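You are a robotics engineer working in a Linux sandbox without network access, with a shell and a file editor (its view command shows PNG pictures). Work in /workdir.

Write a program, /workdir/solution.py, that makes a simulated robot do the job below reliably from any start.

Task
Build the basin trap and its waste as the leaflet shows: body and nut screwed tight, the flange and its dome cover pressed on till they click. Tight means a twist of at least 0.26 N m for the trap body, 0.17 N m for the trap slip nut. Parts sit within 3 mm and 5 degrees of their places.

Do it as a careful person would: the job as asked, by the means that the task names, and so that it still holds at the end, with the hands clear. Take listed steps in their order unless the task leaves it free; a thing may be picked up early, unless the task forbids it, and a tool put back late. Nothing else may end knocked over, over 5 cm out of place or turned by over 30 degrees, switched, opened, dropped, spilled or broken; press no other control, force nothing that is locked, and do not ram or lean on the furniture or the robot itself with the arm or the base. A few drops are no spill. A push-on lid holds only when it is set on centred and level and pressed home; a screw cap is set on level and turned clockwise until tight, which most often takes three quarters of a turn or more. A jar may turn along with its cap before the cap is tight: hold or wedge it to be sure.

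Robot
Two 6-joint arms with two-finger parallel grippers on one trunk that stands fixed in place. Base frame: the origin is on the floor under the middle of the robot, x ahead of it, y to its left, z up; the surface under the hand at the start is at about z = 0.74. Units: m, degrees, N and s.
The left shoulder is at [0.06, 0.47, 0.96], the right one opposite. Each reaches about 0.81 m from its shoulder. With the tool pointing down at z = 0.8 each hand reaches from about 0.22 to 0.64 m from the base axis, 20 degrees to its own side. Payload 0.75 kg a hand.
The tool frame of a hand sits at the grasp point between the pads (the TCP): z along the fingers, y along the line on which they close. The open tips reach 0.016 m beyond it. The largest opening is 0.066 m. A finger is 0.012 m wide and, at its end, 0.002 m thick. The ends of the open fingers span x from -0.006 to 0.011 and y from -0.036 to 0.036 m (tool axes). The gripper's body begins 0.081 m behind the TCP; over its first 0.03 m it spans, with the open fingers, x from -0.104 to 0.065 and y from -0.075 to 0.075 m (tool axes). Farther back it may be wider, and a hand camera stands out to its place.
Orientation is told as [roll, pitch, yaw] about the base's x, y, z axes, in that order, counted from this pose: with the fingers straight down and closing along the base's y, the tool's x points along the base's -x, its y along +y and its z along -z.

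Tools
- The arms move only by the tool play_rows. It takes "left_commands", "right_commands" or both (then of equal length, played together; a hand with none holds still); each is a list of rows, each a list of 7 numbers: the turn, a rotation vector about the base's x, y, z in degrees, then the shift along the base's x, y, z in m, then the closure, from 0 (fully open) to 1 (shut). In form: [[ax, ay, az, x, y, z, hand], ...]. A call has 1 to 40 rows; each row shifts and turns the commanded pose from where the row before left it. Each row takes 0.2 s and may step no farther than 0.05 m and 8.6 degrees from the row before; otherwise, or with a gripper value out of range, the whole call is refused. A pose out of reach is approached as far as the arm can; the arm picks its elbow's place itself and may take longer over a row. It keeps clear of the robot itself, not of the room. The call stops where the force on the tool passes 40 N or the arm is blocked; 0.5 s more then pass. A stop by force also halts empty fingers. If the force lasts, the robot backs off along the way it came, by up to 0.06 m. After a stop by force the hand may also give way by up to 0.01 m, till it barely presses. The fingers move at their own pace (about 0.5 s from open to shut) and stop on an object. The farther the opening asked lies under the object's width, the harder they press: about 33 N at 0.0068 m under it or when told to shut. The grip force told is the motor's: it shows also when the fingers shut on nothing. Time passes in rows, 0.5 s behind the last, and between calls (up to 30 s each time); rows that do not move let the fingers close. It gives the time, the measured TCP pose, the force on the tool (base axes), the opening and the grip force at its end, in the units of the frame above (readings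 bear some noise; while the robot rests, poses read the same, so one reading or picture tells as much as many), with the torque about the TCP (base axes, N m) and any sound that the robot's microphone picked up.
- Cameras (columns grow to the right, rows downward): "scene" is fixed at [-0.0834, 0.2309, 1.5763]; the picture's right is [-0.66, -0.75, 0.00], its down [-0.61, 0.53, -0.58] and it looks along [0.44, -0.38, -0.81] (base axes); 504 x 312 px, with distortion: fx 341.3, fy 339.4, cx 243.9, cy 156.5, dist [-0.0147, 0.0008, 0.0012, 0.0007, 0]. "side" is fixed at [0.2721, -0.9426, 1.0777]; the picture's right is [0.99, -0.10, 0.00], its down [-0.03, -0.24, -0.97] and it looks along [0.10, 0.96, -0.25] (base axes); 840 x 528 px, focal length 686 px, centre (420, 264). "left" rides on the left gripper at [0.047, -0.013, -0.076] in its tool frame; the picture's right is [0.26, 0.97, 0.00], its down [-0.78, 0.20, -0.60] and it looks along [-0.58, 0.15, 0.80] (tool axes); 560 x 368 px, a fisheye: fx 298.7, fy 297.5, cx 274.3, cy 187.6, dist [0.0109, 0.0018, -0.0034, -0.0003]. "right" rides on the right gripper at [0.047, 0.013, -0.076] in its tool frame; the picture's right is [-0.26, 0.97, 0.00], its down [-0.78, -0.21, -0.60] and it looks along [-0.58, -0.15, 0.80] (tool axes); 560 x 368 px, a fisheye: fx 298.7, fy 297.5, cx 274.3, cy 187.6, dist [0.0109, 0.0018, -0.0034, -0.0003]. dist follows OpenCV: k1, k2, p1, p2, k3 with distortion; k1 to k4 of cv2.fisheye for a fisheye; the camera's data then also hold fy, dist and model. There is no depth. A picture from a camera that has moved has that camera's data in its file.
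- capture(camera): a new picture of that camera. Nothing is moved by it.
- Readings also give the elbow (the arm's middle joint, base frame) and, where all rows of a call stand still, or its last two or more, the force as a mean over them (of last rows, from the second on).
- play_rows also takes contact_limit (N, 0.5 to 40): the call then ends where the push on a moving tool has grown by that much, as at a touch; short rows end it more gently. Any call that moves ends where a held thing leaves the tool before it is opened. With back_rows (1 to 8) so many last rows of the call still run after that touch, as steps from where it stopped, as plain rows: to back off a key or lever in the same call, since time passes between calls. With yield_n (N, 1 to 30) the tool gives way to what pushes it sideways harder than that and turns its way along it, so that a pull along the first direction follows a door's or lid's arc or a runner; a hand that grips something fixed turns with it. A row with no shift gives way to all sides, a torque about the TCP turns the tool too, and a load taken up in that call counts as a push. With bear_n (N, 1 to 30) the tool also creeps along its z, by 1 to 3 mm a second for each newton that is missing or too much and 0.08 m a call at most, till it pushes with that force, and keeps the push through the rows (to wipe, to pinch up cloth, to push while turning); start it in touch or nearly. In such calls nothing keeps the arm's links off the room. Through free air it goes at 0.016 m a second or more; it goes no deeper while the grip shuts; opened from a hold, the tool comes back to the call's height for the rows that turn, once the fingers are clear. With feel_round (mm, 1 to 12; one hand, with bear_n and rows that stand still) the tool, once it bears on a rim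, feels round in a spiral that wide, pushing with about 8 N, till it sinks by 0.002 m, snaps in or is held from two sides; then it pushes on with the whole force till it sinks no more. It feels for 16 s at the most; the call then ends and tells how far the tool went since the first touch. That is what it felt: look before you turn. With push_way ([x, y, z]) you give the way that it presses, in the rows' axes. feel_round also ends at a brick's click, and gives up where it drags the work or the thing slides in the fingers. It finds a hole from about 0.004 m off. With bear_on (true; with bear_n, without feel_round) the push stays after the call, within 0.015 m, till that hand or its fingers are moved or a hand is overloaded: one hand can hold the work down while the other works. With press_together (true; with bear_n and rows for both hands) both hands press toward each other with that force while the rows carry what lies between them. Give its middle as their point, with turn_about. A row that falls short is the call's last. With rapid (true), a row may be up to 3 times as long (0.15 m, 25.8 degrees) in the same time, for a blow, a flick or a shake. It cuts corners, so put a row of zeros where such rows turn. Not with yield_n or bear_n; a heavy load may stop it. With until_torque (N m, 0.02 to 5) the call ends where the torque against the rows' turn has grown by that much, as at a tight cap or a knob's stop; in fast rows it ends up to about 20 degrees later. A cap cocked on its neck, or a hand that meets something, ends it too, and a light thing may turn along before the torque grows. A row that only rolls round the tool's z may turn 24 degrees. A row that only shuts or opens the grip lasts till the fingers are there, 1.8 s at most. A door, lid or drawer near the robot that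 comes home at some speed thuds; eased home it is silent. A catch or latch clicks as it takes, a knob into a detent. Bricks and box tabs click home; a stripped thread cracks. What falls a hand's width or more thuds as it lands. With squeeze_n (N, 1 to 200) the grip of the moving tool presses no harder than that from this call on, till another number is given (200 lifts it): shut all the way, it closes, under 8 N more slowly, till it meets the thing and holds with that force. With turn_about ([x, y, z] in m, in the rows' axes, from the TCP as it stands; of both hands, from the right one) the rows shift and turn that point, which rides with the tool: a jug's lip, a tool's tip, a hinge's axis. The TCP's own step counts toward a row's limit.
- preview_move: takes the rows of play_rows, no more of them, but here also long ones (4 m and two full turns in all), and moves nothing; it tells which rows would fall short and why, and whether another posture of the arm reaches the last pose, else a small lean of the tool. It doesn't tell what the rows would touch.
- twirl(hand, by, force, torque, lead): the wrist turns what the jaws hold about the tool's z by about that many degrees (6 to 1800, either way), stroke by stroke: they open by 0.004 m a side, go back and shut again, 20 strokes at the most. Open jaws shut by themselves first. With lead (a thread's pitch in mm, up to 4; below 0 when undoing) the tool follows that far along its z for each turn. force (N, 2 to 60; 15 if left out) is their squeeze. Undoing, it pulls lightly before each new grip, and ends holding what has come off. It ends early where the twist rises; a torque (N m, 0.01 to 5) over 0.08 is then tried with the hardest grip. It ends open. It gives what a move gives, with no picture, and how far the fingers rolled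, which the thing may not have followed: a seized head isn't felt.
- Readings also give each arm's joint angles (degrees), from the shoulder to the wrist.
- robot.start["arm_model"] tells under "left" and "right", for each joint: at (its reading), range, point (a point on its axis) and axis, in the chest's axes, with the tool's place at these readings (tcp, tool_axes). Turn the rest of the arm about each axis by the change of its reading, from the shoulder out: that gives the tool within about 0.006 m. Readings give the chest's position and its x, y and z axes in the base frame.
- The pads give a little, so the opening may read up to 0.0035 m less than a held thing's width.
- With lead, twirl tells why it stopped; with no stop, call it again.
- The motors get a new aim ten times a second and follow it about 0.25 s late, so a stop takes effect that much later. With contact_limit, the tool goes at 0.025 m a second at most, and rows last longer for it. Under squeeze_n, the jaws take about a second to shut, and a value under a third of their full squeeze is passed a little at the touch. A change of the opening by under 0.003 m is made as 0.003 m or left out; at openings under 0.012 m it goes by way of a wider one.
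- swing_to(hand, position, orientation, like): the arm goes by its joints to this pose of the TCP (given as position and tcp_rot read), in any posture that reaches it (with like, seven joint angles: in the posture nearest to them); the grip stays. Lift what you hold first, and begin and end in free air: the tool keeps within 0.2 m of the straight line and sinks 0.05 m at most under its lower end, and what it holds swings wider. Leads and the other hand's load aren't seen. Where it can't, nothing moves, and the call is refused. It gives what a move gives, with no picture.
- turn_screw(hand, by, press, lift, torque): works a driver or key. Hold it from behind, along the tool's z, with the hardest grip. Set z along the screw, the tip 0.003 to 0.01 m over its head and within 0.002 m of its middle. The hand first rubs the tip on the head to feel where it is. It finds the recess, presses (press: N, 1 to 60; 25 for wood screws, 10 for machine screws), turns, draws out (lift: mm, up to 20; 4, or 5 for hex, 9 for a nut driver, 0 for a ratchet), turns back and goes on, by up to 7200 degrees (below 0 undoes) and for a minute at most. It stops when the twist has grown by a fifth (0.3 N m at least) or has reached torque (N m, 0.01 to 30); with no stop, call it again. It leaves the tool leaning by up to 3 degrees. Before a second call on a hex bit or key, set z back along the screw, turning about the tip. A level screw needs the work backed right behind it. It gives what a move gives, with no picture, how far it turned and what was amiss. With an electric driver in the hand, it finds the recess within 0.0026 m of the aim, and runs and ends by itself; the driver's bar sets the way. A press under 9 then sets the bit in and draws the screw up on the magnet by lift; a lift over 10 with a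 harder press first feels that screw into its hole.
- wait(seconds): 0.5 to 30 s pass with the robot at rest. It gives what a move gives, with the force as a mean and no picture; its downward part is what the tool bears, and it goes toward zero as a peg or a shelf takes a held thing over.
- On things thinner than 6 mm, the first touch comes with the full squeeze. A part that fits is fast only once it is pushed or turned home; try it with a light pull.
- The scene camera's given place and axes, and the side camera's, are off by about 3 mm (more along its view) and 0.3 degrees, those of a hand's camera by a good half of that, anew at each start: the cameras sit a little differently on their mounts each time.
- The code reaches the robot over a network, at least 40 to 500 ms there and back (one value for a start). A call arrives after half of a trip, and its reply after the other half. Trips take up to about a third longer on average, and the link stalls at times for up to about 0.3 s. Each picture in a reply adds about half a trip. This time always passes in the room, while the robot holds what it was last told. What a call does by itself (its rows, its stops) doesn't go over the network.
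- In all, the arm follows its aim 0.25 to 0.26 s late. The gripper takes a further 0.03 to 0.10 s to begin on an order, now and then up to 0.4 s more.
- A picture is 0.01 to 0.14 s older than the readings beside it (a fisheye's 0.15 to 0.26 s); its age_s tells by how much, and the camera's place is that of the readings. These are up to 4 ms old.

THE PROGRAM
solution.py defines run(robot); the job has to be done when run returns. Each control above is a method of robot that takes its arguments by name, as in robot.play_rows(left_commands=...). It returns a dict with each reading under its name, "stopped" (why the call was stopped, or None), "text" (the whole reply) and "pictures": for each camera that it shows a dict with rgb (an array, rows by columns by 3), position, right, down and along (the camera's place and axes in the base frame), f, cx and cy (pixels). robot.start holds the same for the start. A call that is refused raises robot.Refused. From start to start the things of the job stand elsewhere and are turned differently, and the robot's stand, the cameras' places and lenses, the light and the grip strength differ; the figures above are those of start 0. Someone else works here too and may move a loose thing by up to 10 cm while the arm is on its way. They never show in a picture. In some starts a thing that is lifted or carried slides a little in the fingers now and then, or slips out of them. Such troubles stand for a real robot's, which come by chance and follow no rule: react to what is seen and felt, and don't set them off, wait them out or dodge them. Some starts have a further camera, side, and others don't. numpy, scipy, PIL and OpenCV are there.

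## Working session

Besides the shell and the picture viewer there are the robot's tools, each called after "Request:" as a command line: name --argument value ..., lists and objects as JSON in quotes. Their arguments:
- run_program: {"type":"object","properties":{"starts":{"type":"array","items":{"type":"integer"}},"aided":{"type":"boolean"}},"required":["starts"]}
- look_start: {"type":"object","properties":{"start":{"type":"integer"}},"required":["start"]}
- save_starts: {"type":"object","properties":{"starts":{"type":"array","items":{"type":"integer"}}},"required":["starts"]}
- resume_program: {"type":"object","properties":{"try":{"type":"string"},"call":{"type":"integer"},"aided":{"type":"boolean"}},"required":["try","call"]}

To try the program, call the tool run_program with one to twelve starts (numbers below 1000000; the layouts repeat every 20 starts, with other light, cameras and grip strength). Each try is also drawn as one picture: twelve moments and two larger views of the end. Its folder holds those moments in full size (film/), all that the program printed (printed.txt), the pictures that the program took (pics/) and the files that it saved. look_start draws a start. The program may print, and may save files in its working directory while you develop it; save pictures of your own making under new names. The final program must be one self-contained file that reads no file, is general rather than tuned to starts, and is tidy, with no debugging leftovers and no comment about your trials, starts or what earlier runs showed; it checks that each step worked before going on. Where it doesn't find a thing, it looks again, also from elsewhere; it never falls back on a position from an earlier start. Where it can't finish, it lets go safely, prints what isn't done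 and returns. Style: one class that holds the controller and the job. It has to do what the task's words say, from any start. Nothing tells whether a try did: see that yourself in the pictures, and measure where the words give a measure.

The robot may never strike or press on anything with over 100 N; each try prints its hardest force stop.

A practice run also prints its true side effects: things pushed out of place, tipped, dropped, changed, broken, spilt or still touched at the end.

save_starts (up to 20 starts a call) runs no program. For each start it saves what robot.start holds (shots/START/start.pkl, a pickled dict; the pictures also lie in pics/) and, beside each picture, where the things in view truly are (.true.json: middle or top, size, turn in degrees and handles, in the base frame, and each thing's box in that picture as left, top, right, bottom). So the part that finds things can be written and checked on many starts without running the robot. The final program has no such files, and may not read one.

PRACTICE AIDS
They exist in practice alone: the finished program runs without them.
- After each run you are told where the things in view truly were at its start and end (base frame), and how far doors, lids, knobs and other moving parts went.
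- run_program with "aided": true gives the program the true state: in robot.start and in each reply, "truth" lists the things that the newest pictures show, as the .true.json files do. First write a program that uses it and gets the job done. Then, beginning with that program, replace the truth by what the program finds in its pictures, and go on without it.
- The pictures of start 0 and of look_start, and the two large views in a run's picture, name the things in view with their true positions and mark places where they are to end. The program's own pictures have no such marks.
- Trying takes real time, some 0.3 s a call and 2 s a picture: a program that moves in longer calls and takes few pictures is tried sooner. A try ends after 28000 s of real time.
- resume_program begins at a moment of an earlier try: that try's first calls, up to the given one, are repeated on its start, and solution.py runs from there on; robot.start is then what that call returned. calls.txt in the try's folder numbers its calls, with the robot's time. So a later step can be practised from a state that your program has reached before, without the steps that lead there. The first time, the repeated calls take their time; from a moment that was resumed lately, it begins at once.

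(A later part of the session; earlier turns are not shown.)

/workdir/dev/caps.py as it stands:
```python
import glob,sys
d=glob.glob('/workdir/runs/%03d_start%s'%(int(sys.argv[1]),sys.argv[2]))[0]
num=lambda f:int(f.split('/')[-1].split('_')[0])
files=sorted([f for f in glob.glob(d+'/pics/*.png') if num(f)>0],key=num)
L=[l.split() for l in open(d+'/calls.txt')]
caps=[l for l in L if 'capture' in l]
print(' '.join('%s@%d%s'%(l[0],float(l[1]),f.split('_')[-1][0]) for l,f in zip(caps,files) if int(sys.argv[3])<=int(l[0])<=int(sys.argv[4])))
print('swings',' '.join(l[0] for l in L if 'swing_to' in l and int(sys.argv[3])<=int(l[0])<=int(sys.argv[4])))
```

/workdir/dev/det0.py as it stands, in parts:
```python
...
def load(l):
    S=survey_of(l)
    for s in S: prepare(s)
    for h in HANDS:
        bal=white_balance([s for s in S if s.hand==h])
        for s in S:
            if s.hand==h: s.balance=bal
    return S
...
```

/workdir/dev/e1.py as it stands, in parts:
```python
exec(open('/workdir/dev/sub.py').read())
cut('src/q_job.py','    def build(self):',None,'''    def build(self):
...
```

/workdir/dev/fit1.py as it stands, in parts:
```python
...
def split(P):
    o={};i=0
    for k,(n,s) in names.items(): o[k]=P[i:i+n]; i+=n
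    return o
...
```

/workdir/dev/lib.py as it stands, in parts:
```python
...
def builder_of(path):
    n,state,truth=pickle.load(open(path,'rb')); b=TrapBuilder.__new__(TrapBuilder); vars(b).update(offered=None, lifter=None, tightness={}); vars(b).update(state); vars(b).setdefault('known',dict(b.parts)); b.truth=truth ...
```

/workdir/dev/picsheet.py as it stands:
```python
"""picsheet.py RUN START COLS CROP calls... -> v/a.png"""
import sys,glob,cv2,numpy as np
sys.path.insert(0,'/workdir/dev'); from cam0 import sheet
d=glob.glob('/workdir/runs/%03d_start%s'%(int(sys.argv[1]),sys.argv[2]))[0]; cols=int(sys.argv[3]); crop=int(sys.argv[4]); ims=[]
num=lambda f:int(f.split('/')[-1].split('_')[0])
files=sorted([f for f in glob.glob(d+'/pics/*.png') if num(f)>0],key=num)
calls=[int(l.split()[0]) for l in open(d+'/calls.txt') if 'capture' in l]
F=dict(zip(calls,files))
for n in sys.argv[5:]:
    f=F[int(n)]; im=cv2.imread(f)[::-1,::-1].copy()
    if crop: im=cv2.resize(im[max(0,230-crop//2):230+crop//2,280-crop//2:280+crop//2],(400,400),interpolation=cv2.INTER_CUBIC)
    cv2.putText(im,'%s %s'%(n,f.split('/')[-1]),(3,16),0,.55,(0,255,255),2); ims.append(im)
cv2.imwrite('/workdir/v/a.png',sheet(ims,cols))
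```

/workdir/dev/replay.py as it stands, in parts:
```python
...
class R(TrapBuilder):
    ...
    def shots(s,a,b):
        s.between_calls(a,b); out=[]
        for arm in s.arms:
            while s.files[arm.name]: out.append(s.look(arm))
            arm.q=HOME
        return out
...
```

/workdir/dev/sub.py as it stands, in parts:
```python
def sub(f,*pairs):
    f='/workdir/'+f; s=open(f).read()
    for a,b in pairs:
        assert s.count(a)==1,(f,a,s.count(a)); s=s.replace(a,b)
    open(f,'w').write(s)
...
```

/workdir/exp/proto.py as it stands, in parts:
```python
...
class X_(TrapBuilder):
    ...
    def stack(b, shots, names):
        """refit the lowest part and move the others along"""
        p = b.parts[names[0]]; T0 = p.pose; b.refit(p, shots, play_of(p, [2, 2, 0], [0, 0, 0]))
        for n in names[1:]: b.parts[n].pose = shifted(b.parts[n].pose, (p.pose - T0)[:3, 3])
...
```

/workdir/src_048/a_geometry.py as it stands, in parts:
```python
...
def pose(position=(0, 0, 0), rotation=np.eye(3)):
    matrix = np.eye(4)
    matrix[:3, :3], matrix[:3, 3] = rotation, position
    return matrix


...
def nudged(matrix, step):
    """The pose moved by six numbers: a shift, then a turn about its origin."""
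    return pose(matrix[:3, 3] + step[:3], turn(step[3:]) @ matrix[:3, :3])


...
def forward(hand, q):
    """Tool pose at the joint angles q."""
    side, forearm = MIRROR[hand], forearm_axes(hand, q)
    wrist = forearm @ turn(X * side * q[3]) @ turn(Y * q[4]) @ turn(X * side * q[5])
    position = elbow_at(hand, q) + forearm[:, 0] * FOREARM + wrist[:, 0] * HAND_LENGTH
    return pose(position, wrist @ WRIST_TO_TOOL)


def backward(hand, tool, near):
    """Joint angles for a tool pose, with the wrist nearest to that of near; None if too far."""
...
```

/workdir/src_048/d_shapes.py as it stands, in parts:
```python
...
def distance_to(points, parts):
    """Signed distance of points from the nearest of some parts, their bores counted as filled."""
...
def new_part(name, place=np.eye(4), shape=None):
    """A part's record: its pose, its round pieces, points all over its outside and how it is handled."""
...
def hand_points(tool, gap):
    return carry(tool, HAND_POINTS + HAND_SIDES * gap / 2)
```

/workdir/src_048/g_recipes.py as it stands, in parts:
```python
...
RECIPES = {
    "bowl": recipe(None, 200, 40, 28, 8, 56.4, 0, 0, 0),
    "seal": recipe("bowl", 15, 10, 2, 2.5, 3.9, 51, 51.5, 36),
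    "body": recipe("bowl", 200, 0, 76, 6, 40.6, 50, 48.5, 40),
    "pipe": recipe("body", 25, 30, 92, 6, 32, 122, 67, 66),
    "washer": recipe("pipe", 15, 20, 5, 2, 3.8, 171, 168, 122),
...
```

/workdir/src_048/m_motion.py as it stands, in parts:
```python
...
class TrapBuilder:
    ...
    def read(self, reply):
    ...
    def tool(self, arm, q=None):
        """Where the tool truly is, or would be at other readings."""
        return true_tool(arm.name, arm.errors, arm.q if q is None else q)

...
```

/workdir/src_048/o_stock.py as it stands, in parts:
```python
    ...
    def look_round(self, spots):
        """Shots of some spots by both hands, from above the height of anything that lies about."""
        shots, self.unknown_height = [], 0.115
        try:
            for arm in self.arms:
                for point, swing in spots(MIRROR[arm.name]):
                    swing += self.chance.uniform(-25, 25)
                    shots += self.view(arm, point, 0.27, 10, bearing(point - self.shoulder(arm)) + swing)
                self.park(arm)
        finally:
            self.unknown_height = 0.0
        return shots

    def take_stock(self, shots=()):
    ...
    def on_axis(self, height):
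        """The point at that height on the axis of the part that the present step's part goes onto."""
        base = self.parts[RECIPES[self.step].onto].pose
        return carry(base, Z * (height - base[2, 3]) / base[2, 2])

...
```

View /workdir/runs/052_start229/film.png

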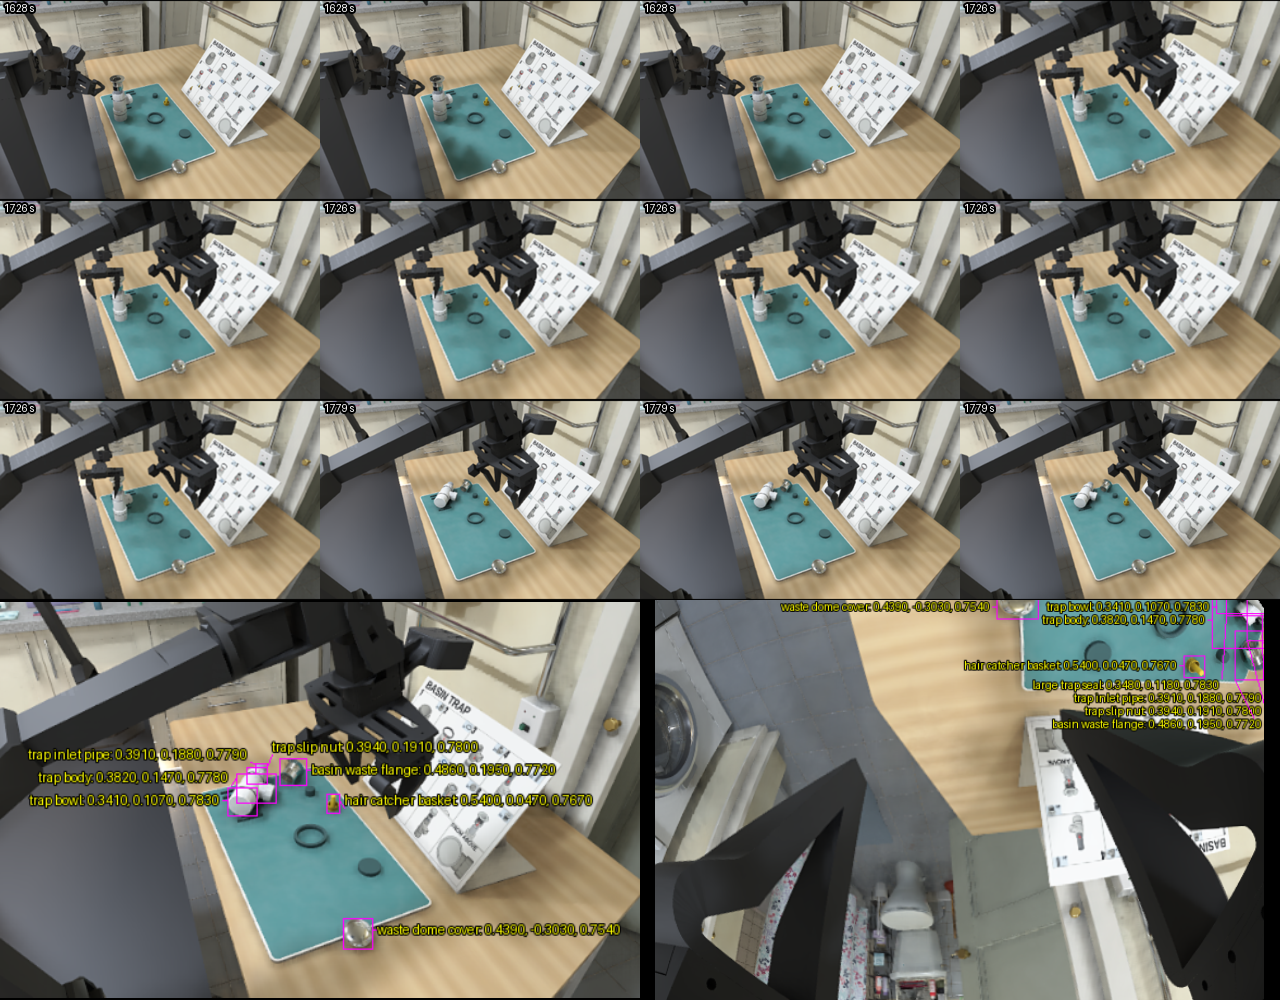

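```bash
cd /workdir && cat > dev/t052.py <<'E'
exec(open('/workdir/dev/lib.py').read())
L=pickle.load(open('/workdir/runs/052_start229/log.pkl','rb')); D={d['n']:d for d in pickle.load(open('/workdir/runs/052_start229/shots.pkl','rb'))}
b=builder_of('/workdir/v/ck_229.pkl'); c=b.stack[0].pose[:3,3]; fl=new_part('flange',pose(c+Z*.155)); prev=None
for name,kw,r,n in L:
    if n<943: 
        prev=r; continue
    if name=='capture': print(n,'capture',D[n]['hand'],'bowl tilt',D[n]['truth']['bowl']['tilt']); continue
    for arm in b.arms:
        rows=kw.get(arm.name+'_commands')
        if rows:
            q=np.delete(prev[arm.name+'_joint angles'],2); T=forward(arm.name,q); d=[]
            for row in rows:
                T=nudged(T,np.roll(row[:6],3)); q=backward(arm.name,T,q); P_=hand_points(b.tool(arm,q),.066); d.append((distance_to(P_,[fl]).min(),distance_to(P_,b.stack).min()))
            print(n,arm.name,'nearest to flange, to rest of the stack',(np.min(d,0)*1e3).round(), [l for l in r['text'].split('\n') if 'heard' in l])
    prev=r
E
OMP_NUM_THREADS=1 python dev/t052.py
```

```text
944 left nearest to flange, to rest of the stack [ 4. 32.] []
945 capture left bowl tilt 0
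946 left nearest to flange, to rest of the stack [ 9. 35.] []
947 capture left bowl tilt 0
948 left nearest to flange, to rest of the stack [-1. 30.] []
949 right nearest to flange, to rest of the stack [143. 172.] []
950 capture right bowl tilt 92
951 right nearest to flange, to rest of the stack [144. 173.] []
952 capture right bowl tilt 92
953 right nearest to flange, to rest of the stack [166. 196.] []
954 left nearest to flange, to rest of the stack [54. 85.] []
955 capture left bowl tilt 92
956 left nearest to flange, to rest of the stack [65. 96.] []
958 right nearest to flange, to rest of the stack [56. 87.] []
959 capture right bowl tilt 92
960 right nearest to flange, to rest of the stack [66. 97.] []
```

```bash
cd /workdir && python - <<'E'
exec(open('/workdir/dev/sub.py').read())
sub('src/o_stock.py',
('''        """Shots of some spots by both hands, from above the height of anything that lies about."""
        shots, self.unknown_height = [], 0.115
        try:
''','''        """Shots of some spots by both hands, from above the height of anything that lies about,
        and clear of wherever the present step's part may sit on the stack."""
        shots, self.unknown_height, fixtures = [], 0.115, self.fixtures
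        if self.offered and self.offered not in self.done:
            how = RECIPES[self.offered]
            self.fixtures = fixtures + [new_part(self.offered, pose(self.on_axis(at))) for at in (how.seat, how.meets)]
        try:
'''),
('''            self.unknown_height = 0.0
        return shots
''','''            self.unknown_height, self.fixtures = 0.0, fixtures
        return shots
'''))
E
python build.py exp/pull.py v/ck_229.pkl
```

```text
2379 lines
```

Request:
resume_program --try "049_start229" --call 913 --aided true

```text
start 229: the program ran to its end; ended at 1832 s after 79 calls; force stops 0; side effects: bt waste is still touched; picture: runs/053_start229/film.png
truly, at the start (base frame, m): trap bowl middle [0.414, -0.083, 0.773], turned 151.0 degrees; large trap seal middle [0.347, 0.092, 0.757], turned -87.0 degrees; trap inlet pipe middle [0.63, 0.261, 0.755], turned 114.0 degrees; trap cone washer middle [0.406, 0.191, 0.758], turned -87.0 degrees; trap slip ring middle [0.327, 0.186, 0.756], turned -87.0 degrees; hair catcher basket middle [0.54, 0.047, 0.767], turned -60.0 degrees; trap body middle [0.502, -0.187, 0.776], turned 15.0 degrees; trap slip nut middle [0.308, -0.268, 0.76], turned -61.0 degrees; basin waste flange middle [0.56, -0.271, 0.771], turned 14.0 degrees; waste dome cover middle [0.439, -0.302, 0.755], turned -2.0 degrees; teal work board middle [0.429, -0.033, 0.753], turned -87.0 degrees
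truly, at the end (base frame, m): trap bowl middle [0.314, 0.027, 0.773], turned 144.0 degrees; large trap seal middle [0.314, 0.027, 0.786], turned -74.0 degrees; trap inlet pipe middle [0.314, 0.027, 0.866], turned -127.0 degrees; hair catcher basket middle [0.54, 0.047, 0.767], turned -60.0 degrees; trap body middle [0.327, 0.032, 0.829], turned 21.0 degrees; trap slip nut middle [0.315, 0.028, 0.872], turned -157.0 degrees; basin waste flange middle [0.314, 0.028, 0.926], turned 48.0 degrees; waste dome cover middle [0.439, -0.304, 0.754], turned -2.0 degrees; teal work board middle [0.429, -0.033, 0.753], turned -87.0 degrees
2, 65.3, 129.0] tilt 0.0 
[962 1781s] stock nut at [-111.2, 65.3, 112.0] tilt 0.0  | true mid [-111.0, 65.0, 124.0] tilt 0 z [112.0, 136.0]
[962 1781s] stock basket at [115.0, 73.9, 0.1] tilt 0.0  | true mid [115.0, 74.0, 19.0] tilt 0 z [0.0, 38.0]
[962 1781s] stock dome at [-4.4, -269.9, -1.3] tilt 15.3  | true mid [-4.0, -270.0, 6.0] tilt 16 z [-9.0, 21.0]
[962 1781s] stock flange at [-110.4, 65.6, 155.1] tilt 1.1  | true mid [-110.0, 65.0, 178.0] tilt 0 z [155.0, 201.0]
[962 1781s] on stack True flange at [-110.4, 65.6, 155.1] tilt 1.1
     truth bowl [-110.76   64.89   25.  ] yaw 144.0 tilt 0 z [ 0. 50.]
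     truth pipe [-110.7    65.88  118.  ] yaw -128.0 tilt 180 z [ 66. 171.]
     truth flange [-109.76   64.83  178.  ] yaw 52.0 tilt 0 z [155. 201.]
[962 1781s] plan flange 24 places -> ('left', 'slant 0', 'lean 1', 'cost 4', [59.0, 35.0, 59.0, 0.0, 88.0, 6.0]) cpu 0.4
[967 1796s] inspect flange at [-109.4, 66.5, 155.7] tilt 0.3 (0.134, True) stack moved [0.2, 0.5] agree 0.11  | true mid [-110.0, 65.0, 178.0] tilt 0 z [155.0, 201.0]
[967 1796s]   proud 0.8
[973 1807s]   settled [-0.4, 0.6, -1.6] in 4
[975 1810s] closed gap 56.7
[977 1811s] F [-3.0, 3.9, -2.6]
     truth bowl [-110.76   64.89   25.  ] yaw 144.0 tilt 0 z [ 0. 50.]
     truth pipe [-110.7    65.88  118.  ] yaw -128.0 tilt 180 z [ 66. 171.]
     truth flange [-109.7    65.83  180.  ] yaw 52.0 tilt 0 z [157. 204.]
[979 1813s] F [2.2, -3.9, 0.6]
     truth bowl [-110.76   64.89   25.  ] yaw 144.0 tilt 0 z [ 0. 50.]
     truth pipe [-110.7    65.88  118.  ] yaw -128.0 tilt 180 z [ 66. 171.]
     truth flange [-109.65   66.83  182.  ] yaw 52.0 tilt 0 z [158. 205.]
[981 1815s] F [3.1, -4.0, 0.5]
     truth bowl [-110.76   64.89   25.  ] yaw 144.0 tilt 0 z [ 0. 50.]
     truth pipe [-110.7    65.88  119.  ] yaw -128.0 tilt 179 z [ 66. 172.]
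     truth flange [-110.6    67.88  184.  ] yaw 52.0 tilt 1 z [161. 207.]
[983 1816s] F [1.7, -2.7, 0.8]
     truth bowl [-110.76   64.89   25.  ] yaw 144.0 tilt 0 z [ 0. 50.]
     truth pipe [-110.7    65.88  119.  ] yaw -128.0 tilt 178 z [ 66. 172.]
     truth flange [-110.6    67.88  187.  ] yaw 52.0 tilt 1 z [163. 210.]
[991 1832s]   lowered: left [-1.7, -0.7, -3.0] in 8 push 12.0 F [-1.2, -0.9, 7.1]
     truth bowl [-111.7    65.94   25.  ] yaw 144.0 tilt 0 z [ 0. 50.]
     truth pipe [-111.7    65.94  118.  ] yaw -127.0 tilt 179 z [ 66. 171.]
     truth flange [-111.65   66.94  178.  ] yaw 48.0 tilt 0 z [155. 201.]
cpu 24.4 MB 384 calls 80 pictures 25
```

```bash
cd /workdir && python - <<'E'
import glob,re,json
for f in sorted(glob.glob('/workdir/runs/03[6-9]_*/printed.txt'))+sorted(glob.glob('/workdir/runs/04[0-6]_*/printed.txt')):
    t=open(f).read()
    p=re.findall(r'inspect pipe.*?\| true mid .*? tilt (\d+)',t)
    m=re.search(r'=== STEP flange(.*?)=== STEP basket',t,re.S)
    if m: print(f[14:26],'layout',int(f.split('start')[1].split('/')[0])%20,'pipe tilt',p[-1:] ,'snap' if 'snap' in m.group(1) else 'NO SNAP')
for l in range(20):
    T={}
    for f in glob.glob('/workdir/shots/%d/pics/*.true.json'%l):
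        d=json.load(open(f))
        for t in (d if isinstance(d,list) else d.get('things',[])):
            if 'pipe' in t['name']: T=t
    print(l,{k:T.get(k) for k in ('centre','tilt','yaw','size')})
E
```

```text
036_start42/ layout 2 pipe tilt ['0'] snap
036_start44/ layout 4 pipe tilt ['0'] snap
036_start54/ layout 14 pipe tilt ['0'] snap
036_start60/ layout 0 pipe tilt ['0'] snap
038_start45/ layout 5 pipe tilt ['0'] snap
041_start43/ layout 3 pipe tilt ['0'] snap
041_start46/ layout 6 pipe tilt ['0'] snap
041_start48/ layout 8 pipe tilt ['0'] snap
041_start49/ layout 9 pipe tilt ['180'] NO SNAP
041_start52/ layout 12 pipe tilt ['0'] snap
041_start55/ layout 15 pipe tilt ['0'] snap
041_start64/ layout 4 pipe tilt ['0'] snap
042_start68/ layout 8 pipe tilt ['0'] snap
042_start70/ layout 10 pipe tilt ['0'] snap
042_start71/ layout 11 pipe tilt ['0'] snap
042_start73/ layout 13 pipe tilt ['0'] snap
042_start77/ layout 17 pipe tilt ['0'] snap
042_start78/ layout 18 pipe tilt ['0'] snap
042_start79/ layout 19 pipe tilt ['0'] snap
046_start104 layout 4 pipe tilt ['0'] snap
046_start105 layout 5 pipe tilt ['0'] snap
046_start106 layout 6 pipe tilt ['0'] snap
046_start114 layout 14 pipe tilt ['0'] snap
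046_start117 layout 17 pipe tilt ['0'] snap
0 {'centre': [0.5, -0.082, 0.8], 'tilt': 0, 'yaw': 155.0, 'size': [0.032, 0.032, 0.105]}
1 {'centre': [0.567, 0.005, 0.8], 'tilt': 0, 'yaw': -14.0, 'size': [0.032, 0.032, 0.105]}
2 {'centre': [0.499, 0.223, 0.8], 'tilt': 0, 'yaw': 30.0, 'size': [0.032, 0.032, 0.105]}
3 {'centre': [0.591, 0.234, 0.8], 'tilt': 0, 'yaw': -78.0, 'size': [0.032, 0.032, 0.105]}
4 {'centre': [0.526, 0.186, 0.8], 'tilt': 0, 'yaw': -90.0, 'size': [0.032, 0.032, 0.105]}
5 {'centre': [0.542, 0.125, 0.8], 'tilt': 0, 'yaw': 81.0, 'size': [0.032, 0.032, 0.105]}
6 {'centre': [0.558, 0.22, 0.8], 'tilt': 0, 'yaw': -107.0, 'size': [0.032, 0.032, 0.105]}
7 {'centre': [0.506, 0.128, 0.8], 'tilt': 0, 'yaw': -111.0, 'size': [0.032, 0.032, 0.105]}
8 {'centre': [0.474, 0.271, 0.792], 'tilt': 0, 'yaw': 159.0, 'size': [0.032, 0.032, 0.105]}
9 {'centre': [0.63, 0.261, 0.755], 'tilt': 90, 'yaw': 114.0, 'size': [0.032, 0.032, 0.105]}
10 {'centre': [0.476, 0.275, 0.792], 'tilt': 0, 'yaw': 108.0, 'size': [0.032, 0.032, 0.105]}
11 {'centre': [0.513, 0.114, 0.8], 'tilt': 0, 'yaw': 15.0, 'size': [0.032, 0.032, 0.105]}
12 {'centre': [0.445, 0.173, 0.792], 'tilt': 0, 'yaw': -24.0, 'size': [0.032, 0.032, 0.105]}
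13 {'centre': [0.543, 0.1, 0.8], 'tilt': 0, 'yaw': -42.0, 'size': [0.032, 0.032, 0.105]}
14 {'centre': [0.628, 0.187, 0.8], 'tilt': 0, 'yaw': -62.0, 'size': [0.032, 0.032, 0.105]}
15 {'centre': [0.566, -0.146, 0.8], 'tilt': 0, 'yaw': -22.0, 'size': [0.032, 0.032, 0.105]}
16 {'centre': [0.554, 0.14, 0.8], 'tilt': 0, 'yaw': -84.0, 'size': [0.032, 0.032, 0.105]}
17 {'centre': [0.57, 0.336, 0.792], 'tilt': 0, 'yaw': -9.0, 'size': [0.032, 0.032, 0.105]}
18 {'centre': [0.528, -0.033, 0.8], 'tilt': 0, 'yaw': -80.0, 'size': [0.032, 0.032, 0.105]}
19 {'centre': [0.495, 0.276, 0.8], 'tilt': 0, 'yaw': 127.0, 'size': [0.032, 0.032, 0.105]}
```

```bash
cd /workdir && python dev/caps.py 49 229 0 620
```

```text
4@8l 6@14l 8@19l 10@22l 12@24l 14@28l 17@38r 19@44r 21@49r 23@52r 25@55r 27@58r 30@70l 32@74l 34@78l 36@84l 38@91l 40@95l 44@106r 46@110r 48@115r 50@121r 52@128r 54@131r 59@166r 62@170r 72@184r 74@187r 85@204r 90@218l 93@224l 102@237l 105@249r 106@249l 107@250r 110@253l 111@254r 118@264l 119@264r 124@269l 126@273r 131@293r 153@329r 155@337l 160@357l 177@383l 179@392r 185@413r 188@418r 197@431r 199@440r 210@456r 215@468r 218@472r 224@480r 227@493l 228@493r 229@493l 231@495r 232@495l 240@507r 241@507l 257@554l 278@598l 299@642l 309@661r 423@777l 425@786r 431@813l 434@818l 444@831l 446@838l 457@854l 462@869r 465@873r 471@881r 474@894l 475@894r 476@895l 478@897r 479@897l 502@941r 503@941l 508@946r 510@948l 516@970l 519@975l 526@984l 529@998r 530@998l 531@998r 534@1002l 535@1002r 544@1016l 545@1016r 550@1021l 552@1023r 558@1044l 560@1048l 568@1058l 571@1072r 572@1072l 573@1072r 575@1075l 576@1075r 589@1095l 590@1096r 595@1100l 597@1103r 604@1125r 608@1130r 614@1138r 617@1150l 618@1150r 619@1150l
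swings 1 2 42 56 87 128 158 181 212 254 411 427 459 513 554 599 601
```

```bash
cd /workdir && python dev/picsheet.py 49 229 3 300 431 434 444 446 457 462 465 471 475
```

```text
(no output)
```

View /workdir/v/a.png

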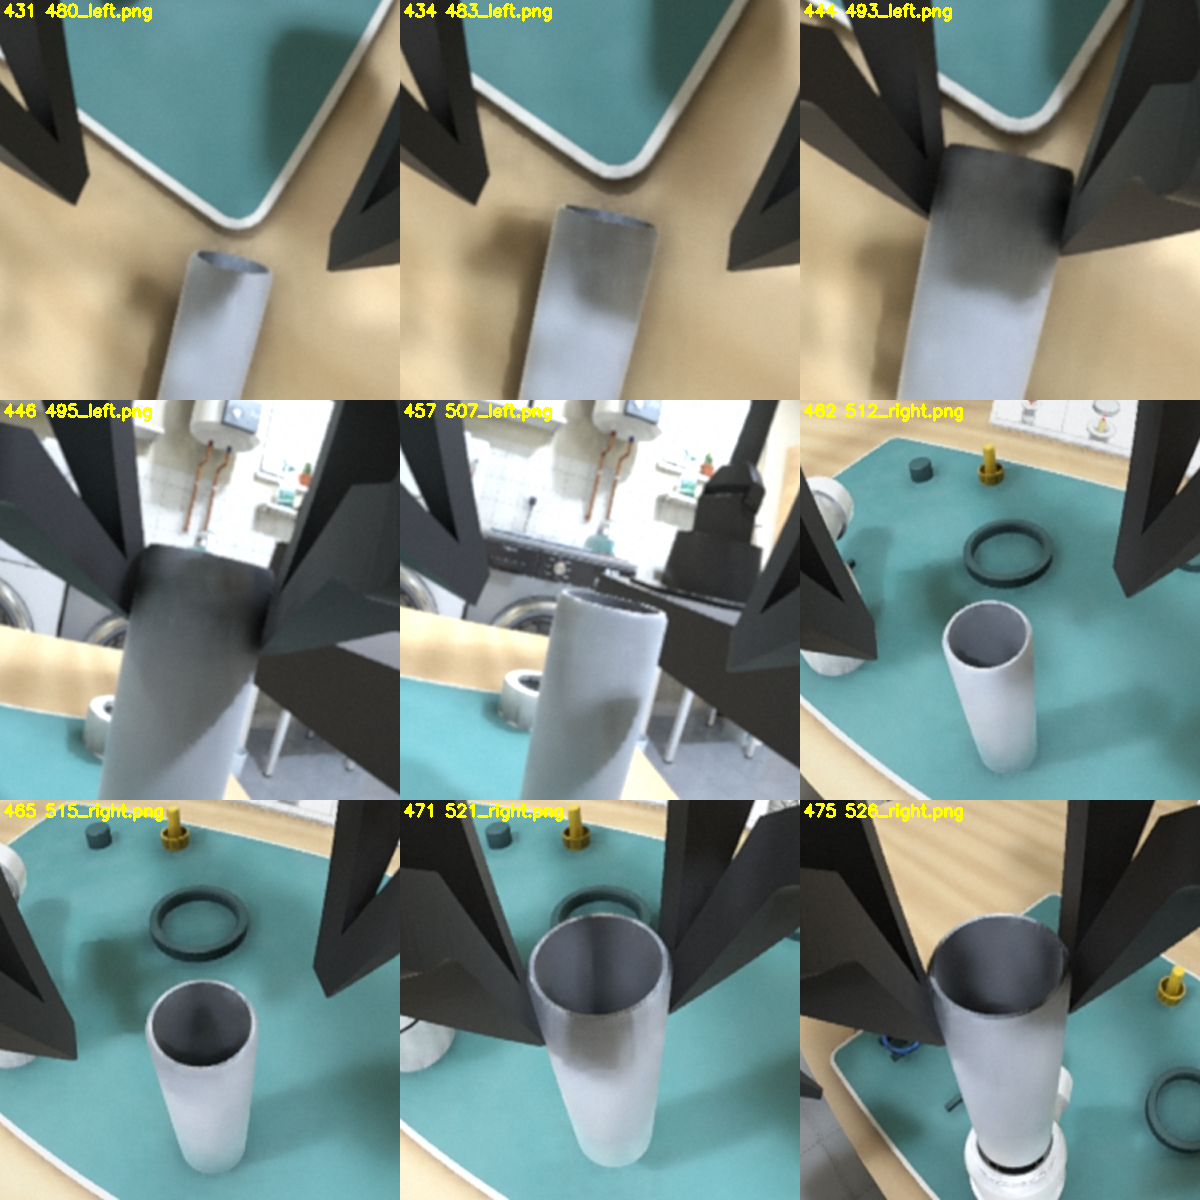

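```bash
cd /workdir && ls && wc -l src/*.py && ls dev exp && ls tries 2>/dev/null | tail -20
```

```text
build.py
dev
exp
pics
runs
shots
solution.py
src
src_036
src_043
src_047
src_048
start0
v
   177 src/a_geometry.py
    73 src/b_pictures.py
    77 src/c_calibration.py
   202 src/d_shapes.py
    99 src/e_fitting.py
   249 src/f_finding.py
    77 src/g_recipes.py
   228 src/m_motion.py
   141 src/n_planning.py
   201 src/o_stock.py
   184 src/p_handling.py
   356 src/q_job.py
     6 src/z_run.py
  2070 total
dev:
aims.py
base0.py
br.py
calls.py
cam0.py
caps.py
col.py
cover.py
det0.py
det1.py
det2.py
det3.py
det4.py
det5.py
det6.py
det7.py
det8.py
div.py
drift.py
dry.py
e1.py
fit0.py
fit1.py
fric.py
fric2.py
harness.py
k2.py
kin0.py
layouts.py
ledge.py
lib.py
lint.py
loc0.py
lp.py
ls.py
ly.py
meas.py
mkck.py
mkstock.py
picsheet.py
plot.py
pp.py
prof.py
replay.py
rows.py
s1.py
s2.py
s3.py
s4.py
shape.py
show.py
show.sh
sights.py
sights2.py
sights3.py
slack.py
smoke.py
spots.py
spots2.py
spots3.py
stiff.py
stock.py
stock_fl.py
stockv.py
sub.py
surv.py
t052.py
t117.py
t205.py
t205b.py
t232.py
t232b.py
t76.py
t80.py
t_cal.py
t_ck.py
t_ck2.py
t_dry.py
t_l8.py
tq.py
upt.py
v1.py
view.py
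views.py
zoom.py

exp:
drop.py
e1.py
e10.py
e2.py
e3.py
e4.py
e5.py
e6.py
e7.py
e8.py
e9.py
job.py
job2.py
proto.py
pull.py
t1.py
```

```bash
cd /workdir && cat src/q_job.py
```

```text
    # -------------------------------------------------------------- the job

    def in_the_way(self, site):
        """The loose parts that lie too near a site; the seal is gone before the stack grows."""
        return [part for part in self.parts_but(*self.stack) if part.name != "bowl" and
                distance_to(site + np.outer([0.005, 0.04], Z), [part]).min() < (0.04 if part.name == "seal" else 0.075)]

    def choose_site(self):
        """The spot of the board where one hand can work upright, the other can help, and little is in the way."""
        bowl = self.parts["bowl"]
        spots = self.board_spots(0.04)
        if bowl.pose[2, 2] > 0.999 and beyond_board(bowl.pose[:3, 3]) < -0.035:
            spots = np.vstack([spots, bowl.pose[:3, 3] * [1, 1, 0]])
        spots = spots[(distance_to(spots + Z * 0.003, self.fixtures) > 0.04) & (self.off_platform(spots) > 0.05)]
        near, far = np.sort(self.reaches(spots), 0)
        costs = 1500 * np.maximum(near - 0.52, 0) + 1000 * np.maximum(far - 0.56, 0) + 30 * far
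        costs += 6 * (np.linalg.norm(spots - bowl.pose[:3, 3], axis=1) > 0.002)
        costs += [7 * len(self.in_the_way(spot)) for spot in spots]
        return spots[costs.argmin()]

    def clear_site(self):
        for _ in range(8):
            if not any(self.restage(part) for part in self.in_the_way(self.site)):
                break
        if self.in_the_way(self.site):
            raise Setback("the site could not be cleared")

    def place_bowl(self, bowl):
        self.site = self.choose_site()
        self.clear_site()
        if np.linalg.norm(bowl.pose[:3, 3] - self.site) > 0.004:
            places = [(0, place) for place in all_round(self.site)]
            self.set_down(self.fetch(bowl, places, 0.02), places)
        if bowl.pose[2, 2] < 0.999:
            raise Setback("the bowl does not stand level")
        self.stack = [bowl]

    def sight(self, arm):
        """See with both hands how the held part lies against the one that it goes onto."""
        part, base = arm.held, self.parts[RECIPES[self.step].onto]
        shots = [self.look(arm), self.look(self.other(arm))]
        self.check_hold(arm, shots[0])
        self.square_up()
        if self.find_stack(shots) < 0.03:
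            raise Setback("the stack is not where it was")
        lean = {"pipe": 2 * ("nut" not in self.done), "basket": 1}.get(base.name, 0)
        freedom = play_of(base, [1, 1, 0.3], [lean, lean, 0], centre=base.pose[:3, 3])
        others = self.parts_but(part, base)
        seek(base, shots, [part, *others], freedom, 12)
        polish([(part, self.hold_freedom(arm, 0.5)), (base, freedom)], shots, others, MM)
        arm.hold = inverse(shots[0].tool) @ part.pose

    def mount(self, part):
        """Fetch a part and lower it into or over the stack; return the arm, which still holds it."""
        how, wound = part.how, part.name == "body"
        hover = max(how.meets, self.stack_top())
        rise = hover + 0.014 - how.freed
        arm = self.fetch(part, [(0, place) for place in all_round(self.on_axis(how.freed))], rise, wound)
        self.offered = part.name
        self.bring(arm, [(0, place) for place in all_round(self.on_axis(how.freed))], rise, wound)
        self.watch(arm, hover)
        self.sight(arm)
        for miss in [0 * Z, 0 * Z, *circle(6) * 0.6 * MM, *circle(6) * 1.2 * MM]:
            self.settle(arm, self.tool_for(arm, self.on_axis(hover + 0.005)), MM, 2)
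            self.sight(arm)
            self.settle(arm, self.tool_for(arm, self.on_axis(how.meets + 0.004) + miss), 1.2 * MM, 3)
            self.dip(arm, carry(arm.hold, Z * (hover - how.meets)), self.on_axis(hover) + miss,
                     min(how.meets - how.freed, 0.004))
            self.lower(arm, self.tool_for(arm, self.on_axis(how.freed) + miss), 9)
            self.sight(arm)
            height = part.pose[2, 3]
            aside = np.linalg.norm(part.pose[:3, 3] - self.on_axis(height))
            leeway = 7 if height < how.meets - 0.004 else 1.2 if part.name == "seal" else 2
            if height < max(how.freed + 0.002, how.meets - 0.006) and aside < leeway * MM:
                return arm
        raise Setback("the %s would not go on" % part.name)

    def push_home(self, part, across=None):
        """Push a part down the stack with both fingertips, till it clicks or gives no more; return the arm."""
        how, gap = part.how, PUSH_GAP[part.name]
        self.park_both()

        def touching(axes):
            return np.array([PAD_MIDDLE + 0.006 * np.clip(-axes[2, 0] / 0.15, -1, 1) * (gap > 0), 0, TIP])

        def tips_at(height, axes):
            return pose(self.on_axis(height) - axes @ touching(axes), axes)

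        top = self.stack_top()
        start = top + 0.005
        tools = [(0.5 * abs(slant) + (0 if across is None else 30 * abs(slanted(around, 0)[:, 1] @ across)),
                  tips_at(start, slanted(around, slant)))
                 for around in range(0, 360, 15) for slant in (-20, -10, 0, 10, 20)]
        push = min(filter(None, (self.easiest(arm, tools, gap, but=self.stack) for arm in self.arms)),
                   key=lambda option: option.cost, default=None)
        if push is None:
            raise Setback("no hand can press on the %s" % part.name)
        arm, axes = push.arm, push.tool[:3, :3]
        self.travel(arm, push.near[1])
        self.find_stack([self.look(arm)])
        self.set_grip(arm, gap)
        self.settle(arm, tips_at(start, axes), 1.2 * MM, 3)
        self.dip(arm, touching(axes), self.on_axis(top), 0.002)
        most, past = (36, 0.005) if part.name in CLICKING else (30 if part.name == "seal" else 15, 0.5 * MM)
        self.lower(arm, tips_at(how.seat + part.height - past, axes), most, lambda: part.name in self.clicked)
        self.ease(arm)
        self.draw_back(arm, start - carry(self.tool(arm), touching(axes))[2] + 0.02)
        self.set_grip(arm, FULL_GAP)
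        return arm

    def seat(self, part, arm):
        """Push a part that is on the stack till it is home, turning the hand from one push to the next."""
        across = None
        for pushes in range(5):
            if part.name in self.clicked:
                return
            leeway = (-np.inf, 0, 1, 1.5, 1.8)[pushes] if part.name in CLICKING else (1.8, 1.8, 4, 4.5, 4.5)[pushes]
            if self.inspect(arm, part) < leeway * MM:
                return
            arm = self.push_home(part, across)
            across = self.tool(arm)[:3, 1]
        raise Setback("the %s would not go home" % part.name)

    def take_hold(self, part):
        """Grip a threaded part from straight above, with the wrist wound back; return the arm."""
        gap, foot = part.how.width + 0.012, self.stack[0].pose[:3, 3]
        arm = min(self.arms, key=lambda arm: np.linalg.norm(foot - self.shoulder(arm)))
        self.park(self.other(arm))

        def grip_at(axes):
            return pose(self.stack[0].pose[:3, 3] * [1, 1, 0] + Z * part.pose[2, 3], axes) @ grasp(part, 0)

        take = self.easiest(arm, [(0, shifted(grip_at(turn(Z * yaw)), Z * 0.005)) for yaw in range(0, 360, 10)],
                            gap, wound=True)
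        if take is None:
            raise Setback("no hand can turn the %s" % part.name)
        self.set_grip(arm, gap)
        self.travel(arm, take.near[0])
        shot = self.look(arm)
        self.find_stack([shot], 2)
        freedom = play_of(part, [0.5, 0.5, 2], [1, 1, 0])
        seek(part, [shot], self.parts_but(part), freedom, 12)
        polish([(part, freedom)], [shot], self.parts_but(part))
        self.settle(arm, grip_at(take.tool[:3, :3] @ FINGERS_DOWN), 0.6 * MM, 4)
        self.close_on(arm, part)
        return arm

    def follow_thread(self, part, turned_by):
        """Note that a part has been screwed on by an angle."""
        foot = self.stack[0].pose[:3, 3]
        part.pose = turned(part.pose, turn(-Z * turned_by), foot)
        part.pose[2, 3] = max(part.pose[2, 3] - PITCH * turned_by / 360, foot[2] + part.how.seat)

    def stroke(self, arm, part):
        """Turn a gripped part clockwise as far as the wrist goes. While the thread runs freely,
        pressing down keeps the bowl from turning along."""
        axis, start, done = self.stack[0].pose[:3, 3], self.tool(arm), 0
        start = turned(start, turn_onto(start[:3, 2], -Z), carry(start, Z * TIP))
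        while wrist_room(arm) > 10:
            step, sunk, path = min(45, wrist_room(arm)), self.tool(arm)[2, 3] - start[2, 3], [arm.q]
            for angle_on in np.linspace(0, step, int(step / 8) + 2)[1:]:
                goal = turned(start, turn(-Z * (done + angle_on)), axis)
                path.append(self.joints(arm, shifted(goal, Z * (sunk - PITCH * angle_on / 360)), path[-1]))
                if path[-1] is None:
                    raise Setback("the hand cannot follow the %s round" % part.name)
            self.steer(arm, path[1:], False, -Z * 18)
            self.follow_thread(part, step)
            done += step

    def lift_stack(self, arm, height):
        """Raise the stack, which a hand grips by a threaded part, to that height over the board."""
        self.lifter, before = arm, self.tool(arm)
        self.go(arm, shifted(before, Z * (height - self.stack[0].pose[2, 3])), free=False)
        move_along(self.stack, shifted(self.stack[0].pose, (self.tool(arm) - before)[:3, 3]))

    def stand_stack(self):
        """Lower the lifted stack till the board bears it."""
        arm, self.lifter, place = self.lifter, None, self.stack[0].pose
        standing = shifted(self.tool(arm), -Z * place[2, 3])
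        move_along(self.stack, pose(carry(standing, Z * 0.01) * [1, 1, 0], place[:3, :3]))
        self.settle(arm, shifted(standing, Z * 0.01), MM, 3)
        self.lower(arm, shifted(standing, -Z * 3 * MM), 9)

    def brace(self, arm):
        """Lift the stack till the other hand has room to hold the bowl from the side, and hold it."""
        helper, bowl = self.other(arm), self.stack[0]

        def grip_at(held):
            return shifted(pose(bowl.pose[:3, 3]) @ held, -Z * 0.009)

        for height in (0.055, 0.08, 0.11):
            self.lift_stack(arm, height)
            take = self.easiest(helper, [(0, grip_at(grasp(bowl, around, slant))) for around in range(0, 360, 10)
                                         for slant in (-90, -80, -70)], FULL_GAP)
            if take and (height > 0.1 or take.crowding < 8 and self.route(helper, take.near[1])):
                break
        else:
            raise Setback("no hand can hold the bowl")
        held = inverse(grip_at(np.eye(4))) @ take.tool
        self.set_grip(helper, FULL_GAP)
        self.travel(helper, take.near[1])
        if self.find_stack([self.look(helper)], 4) < 0.02:
            raise Setback("the lifted stack is not where it should be")
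        self.settle(helper, backed(grip_at(held), 0.025), MM, 2)
        if self.settle(helper, grip_at(held), 0.7 * MM, 4) > 2.5 * MM:
            raise Setback("the fingers would not go round the bowl")
        self.close_on(helper, bowl)

    def twist(self, arm, readings):
        """The twist (N m) with which a hand turns clockwise, as the mean of some readings."""
        twists = [self.reply[arm.name + "_torque"][2]]
        while len(twists) < readings:
            self.play(arm, [arm.aim])
            twists.append(self.reply[arm.name + "_torque"][2])
        return np.mean(twists)

    def wind(self, arm, part):
        """Turn a gripped part by the wrist alone, in steps that shrink as the twist grows, since the
        thread may end hard; tell whether it came tight. The wrist's own friction adds to the readings."""
        twist, enough = 0, TIGHT[part.name] + 0.15
        while wrist_room(arm) > 3:
            step = np.clip((enough - twist) / 0.15 + 0.4, 0.7, 2)
            self.play(arm, [arm.aim + np.eye(6)[5] * MIRROR[arm.name] * step])
            self.follow_thread(part, step)
            twist = self.twist(arm, 1)
            if twist > enough:
                self.tightness[part.name] = self.twist(arm, 4)
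                if self.tightness[part.name] > enough - 0.02:
                    return True
        return False

    def tighten(self, arm, part):
        """Turn a gripped part while the other hand holds the bowl; tell whether it came tight."""
        self.brace(arm)
        tight = self.wind(arm, part)
        self.ease(arm)
        self.let_go(self.other(arm), FULL_GAP, 0.05)
        self.park(self.other(arm))
        self.stand_stack()
        return tight

    def screw(self, part, arm=None):
        """Screw a part down till it is tight, beginning with the arm that holds it, if one does."""
        for grips_made in range(9):
            arm = arm or self.take_hold(part)
            self.park(self.other(arm))
            arm.held, tight = None, False
            if part.pose[2, 3] - part.how.seat > (2 if grips_made < 6 else 4) * MM:
                self.stroke(arm, part)
            else:
                tight = self.tighten(arm, part)
            self.let_go(arm, part.how.width + 0.012, 0.04 if tight else 0.006)
            if tight:
                shots = [self.look(arm), *self.watch(arm, part.pose[2, 3] + part.height)]
                self.search_stack(shots, 2, 0.008)
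                if self.height_over_seat(part, shots) > 3 * MM:
                    raise Setback("the %s is stiff, but not home" % part.name)
                return
            arm = None
        raise Setback("the %s would not come tight" % part.name)

    def build_in(self, name):
        """Do one step of the leaflet, from however far it has got."""
        if name not in self.parts:
            raise Setback("the %s is not to be seen" % name)
        part, arm = self.parts[name], self.arms[1]
        if name == "bowl":
            return self.place_bowl(part)
        self.site = self.stack[0].pose[:3, 3] * [1, 1, 0]
        if part is not self.stack[-1]:
            arm = self.mount(part)
            self.stack.append(part)
            if name == "body":
                return self.screw(part, arm)
            self.let_go(arm, opening_for(part))
            self.set_grip(arm, FULL_GAP)
        if name in TIGHT:
            self.inspect(arm, part)
            self.screw(part)
        else:
            self.seat(part, arm)
        return None

    def put_back(self, arm):
        """Take a held part back to where it was picked up."""
        self.steer(arm, self.way_up(arm, arm.q, 0.02) or [arm.q])
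        self.travel(arm, arm.over_source)
        self.settle(arm, shifted(arm.source, Z * 0.012), MM, 2)
        self.offered = None
        self.lower(arm, arm.source, 3)

    def free_hand(self, arm):
        """Put down what a hand holds, or let it go where it is already on the stack; then draw back."""
        part = arm.held
        if arm is self.lifter:
            self.stand_stack()
        elif part and arm.gap < 0.25 * part.how.width:
            del self.parts[part.name]
        elif part and not (self.stack and distance_to(part.pose[None, :3, 3], self.stack)[0] < -4 * MM):
            self.put_back(arm)
        arm.held = None
        if np.abs(arm.q - HOME).max() > 3:
            self.ease(arm)
            self.set_grip(arm, min(arm.gap + 0.009, FULL_GAP))
            self.draw_back(arm, 0.04)
        self.set_grip(arm, FULL_GAP)
        self.park(arm)

    def free_hands(self):
        """Empty both hands and send them home, first the one that only looks on."""
        def lateness(arm):
            return bool(arm.held) or arm is self.lifter, -self.clearance(arm, arm.q)

        for arm in sorted(self.arms, key=lateness):
            self.free_hand(arm)

    def work(self):
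        """Find the things and do the steps that are left."""
        if self.leaflet is None:
            shots = self.survey()
            self.leaflet = find_leaflet(shots)
            self.take_stock(shots)
        else:
            self.free_hands()
            self.take_stock()
        self.carry_on()

    def carry_on(self):
        for self.step in RECIPES:
            if self.step not in self.done:
                self.build_in(self.step)
                self.done.append(self.step)
                self.square_up()
        self.park_both()

    def build(self):
        """Do the job, starting afresh from a look round after each setback, refused call or failed fit."""
        setbacks = Counter()
        while setbacks[self.step] < 8:
            try:
                return self.work()
            except Exception as setback:
                print("Setback:", setback)
                setbacks[self.step] += 1
        with suppress(Exception):
            self.free_hands()
        return None

    def report(self):
        """Print which steps are done, with the twists that the wrist read and the clicks that were heard."""
        notes = {name: " (clicked)" for name in self.clicked}
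        notes.update({name: " (%.2f N m)" % twist for name, twist in self.tightness.items()})
        print("Done:", ", ".join(name + notes.get(name, "") for name in self.done))
        if len(self.done) < len(RECIPES):
            print("Not done:", ", ".join(name for name in RECIPES if name not in self.done))
```

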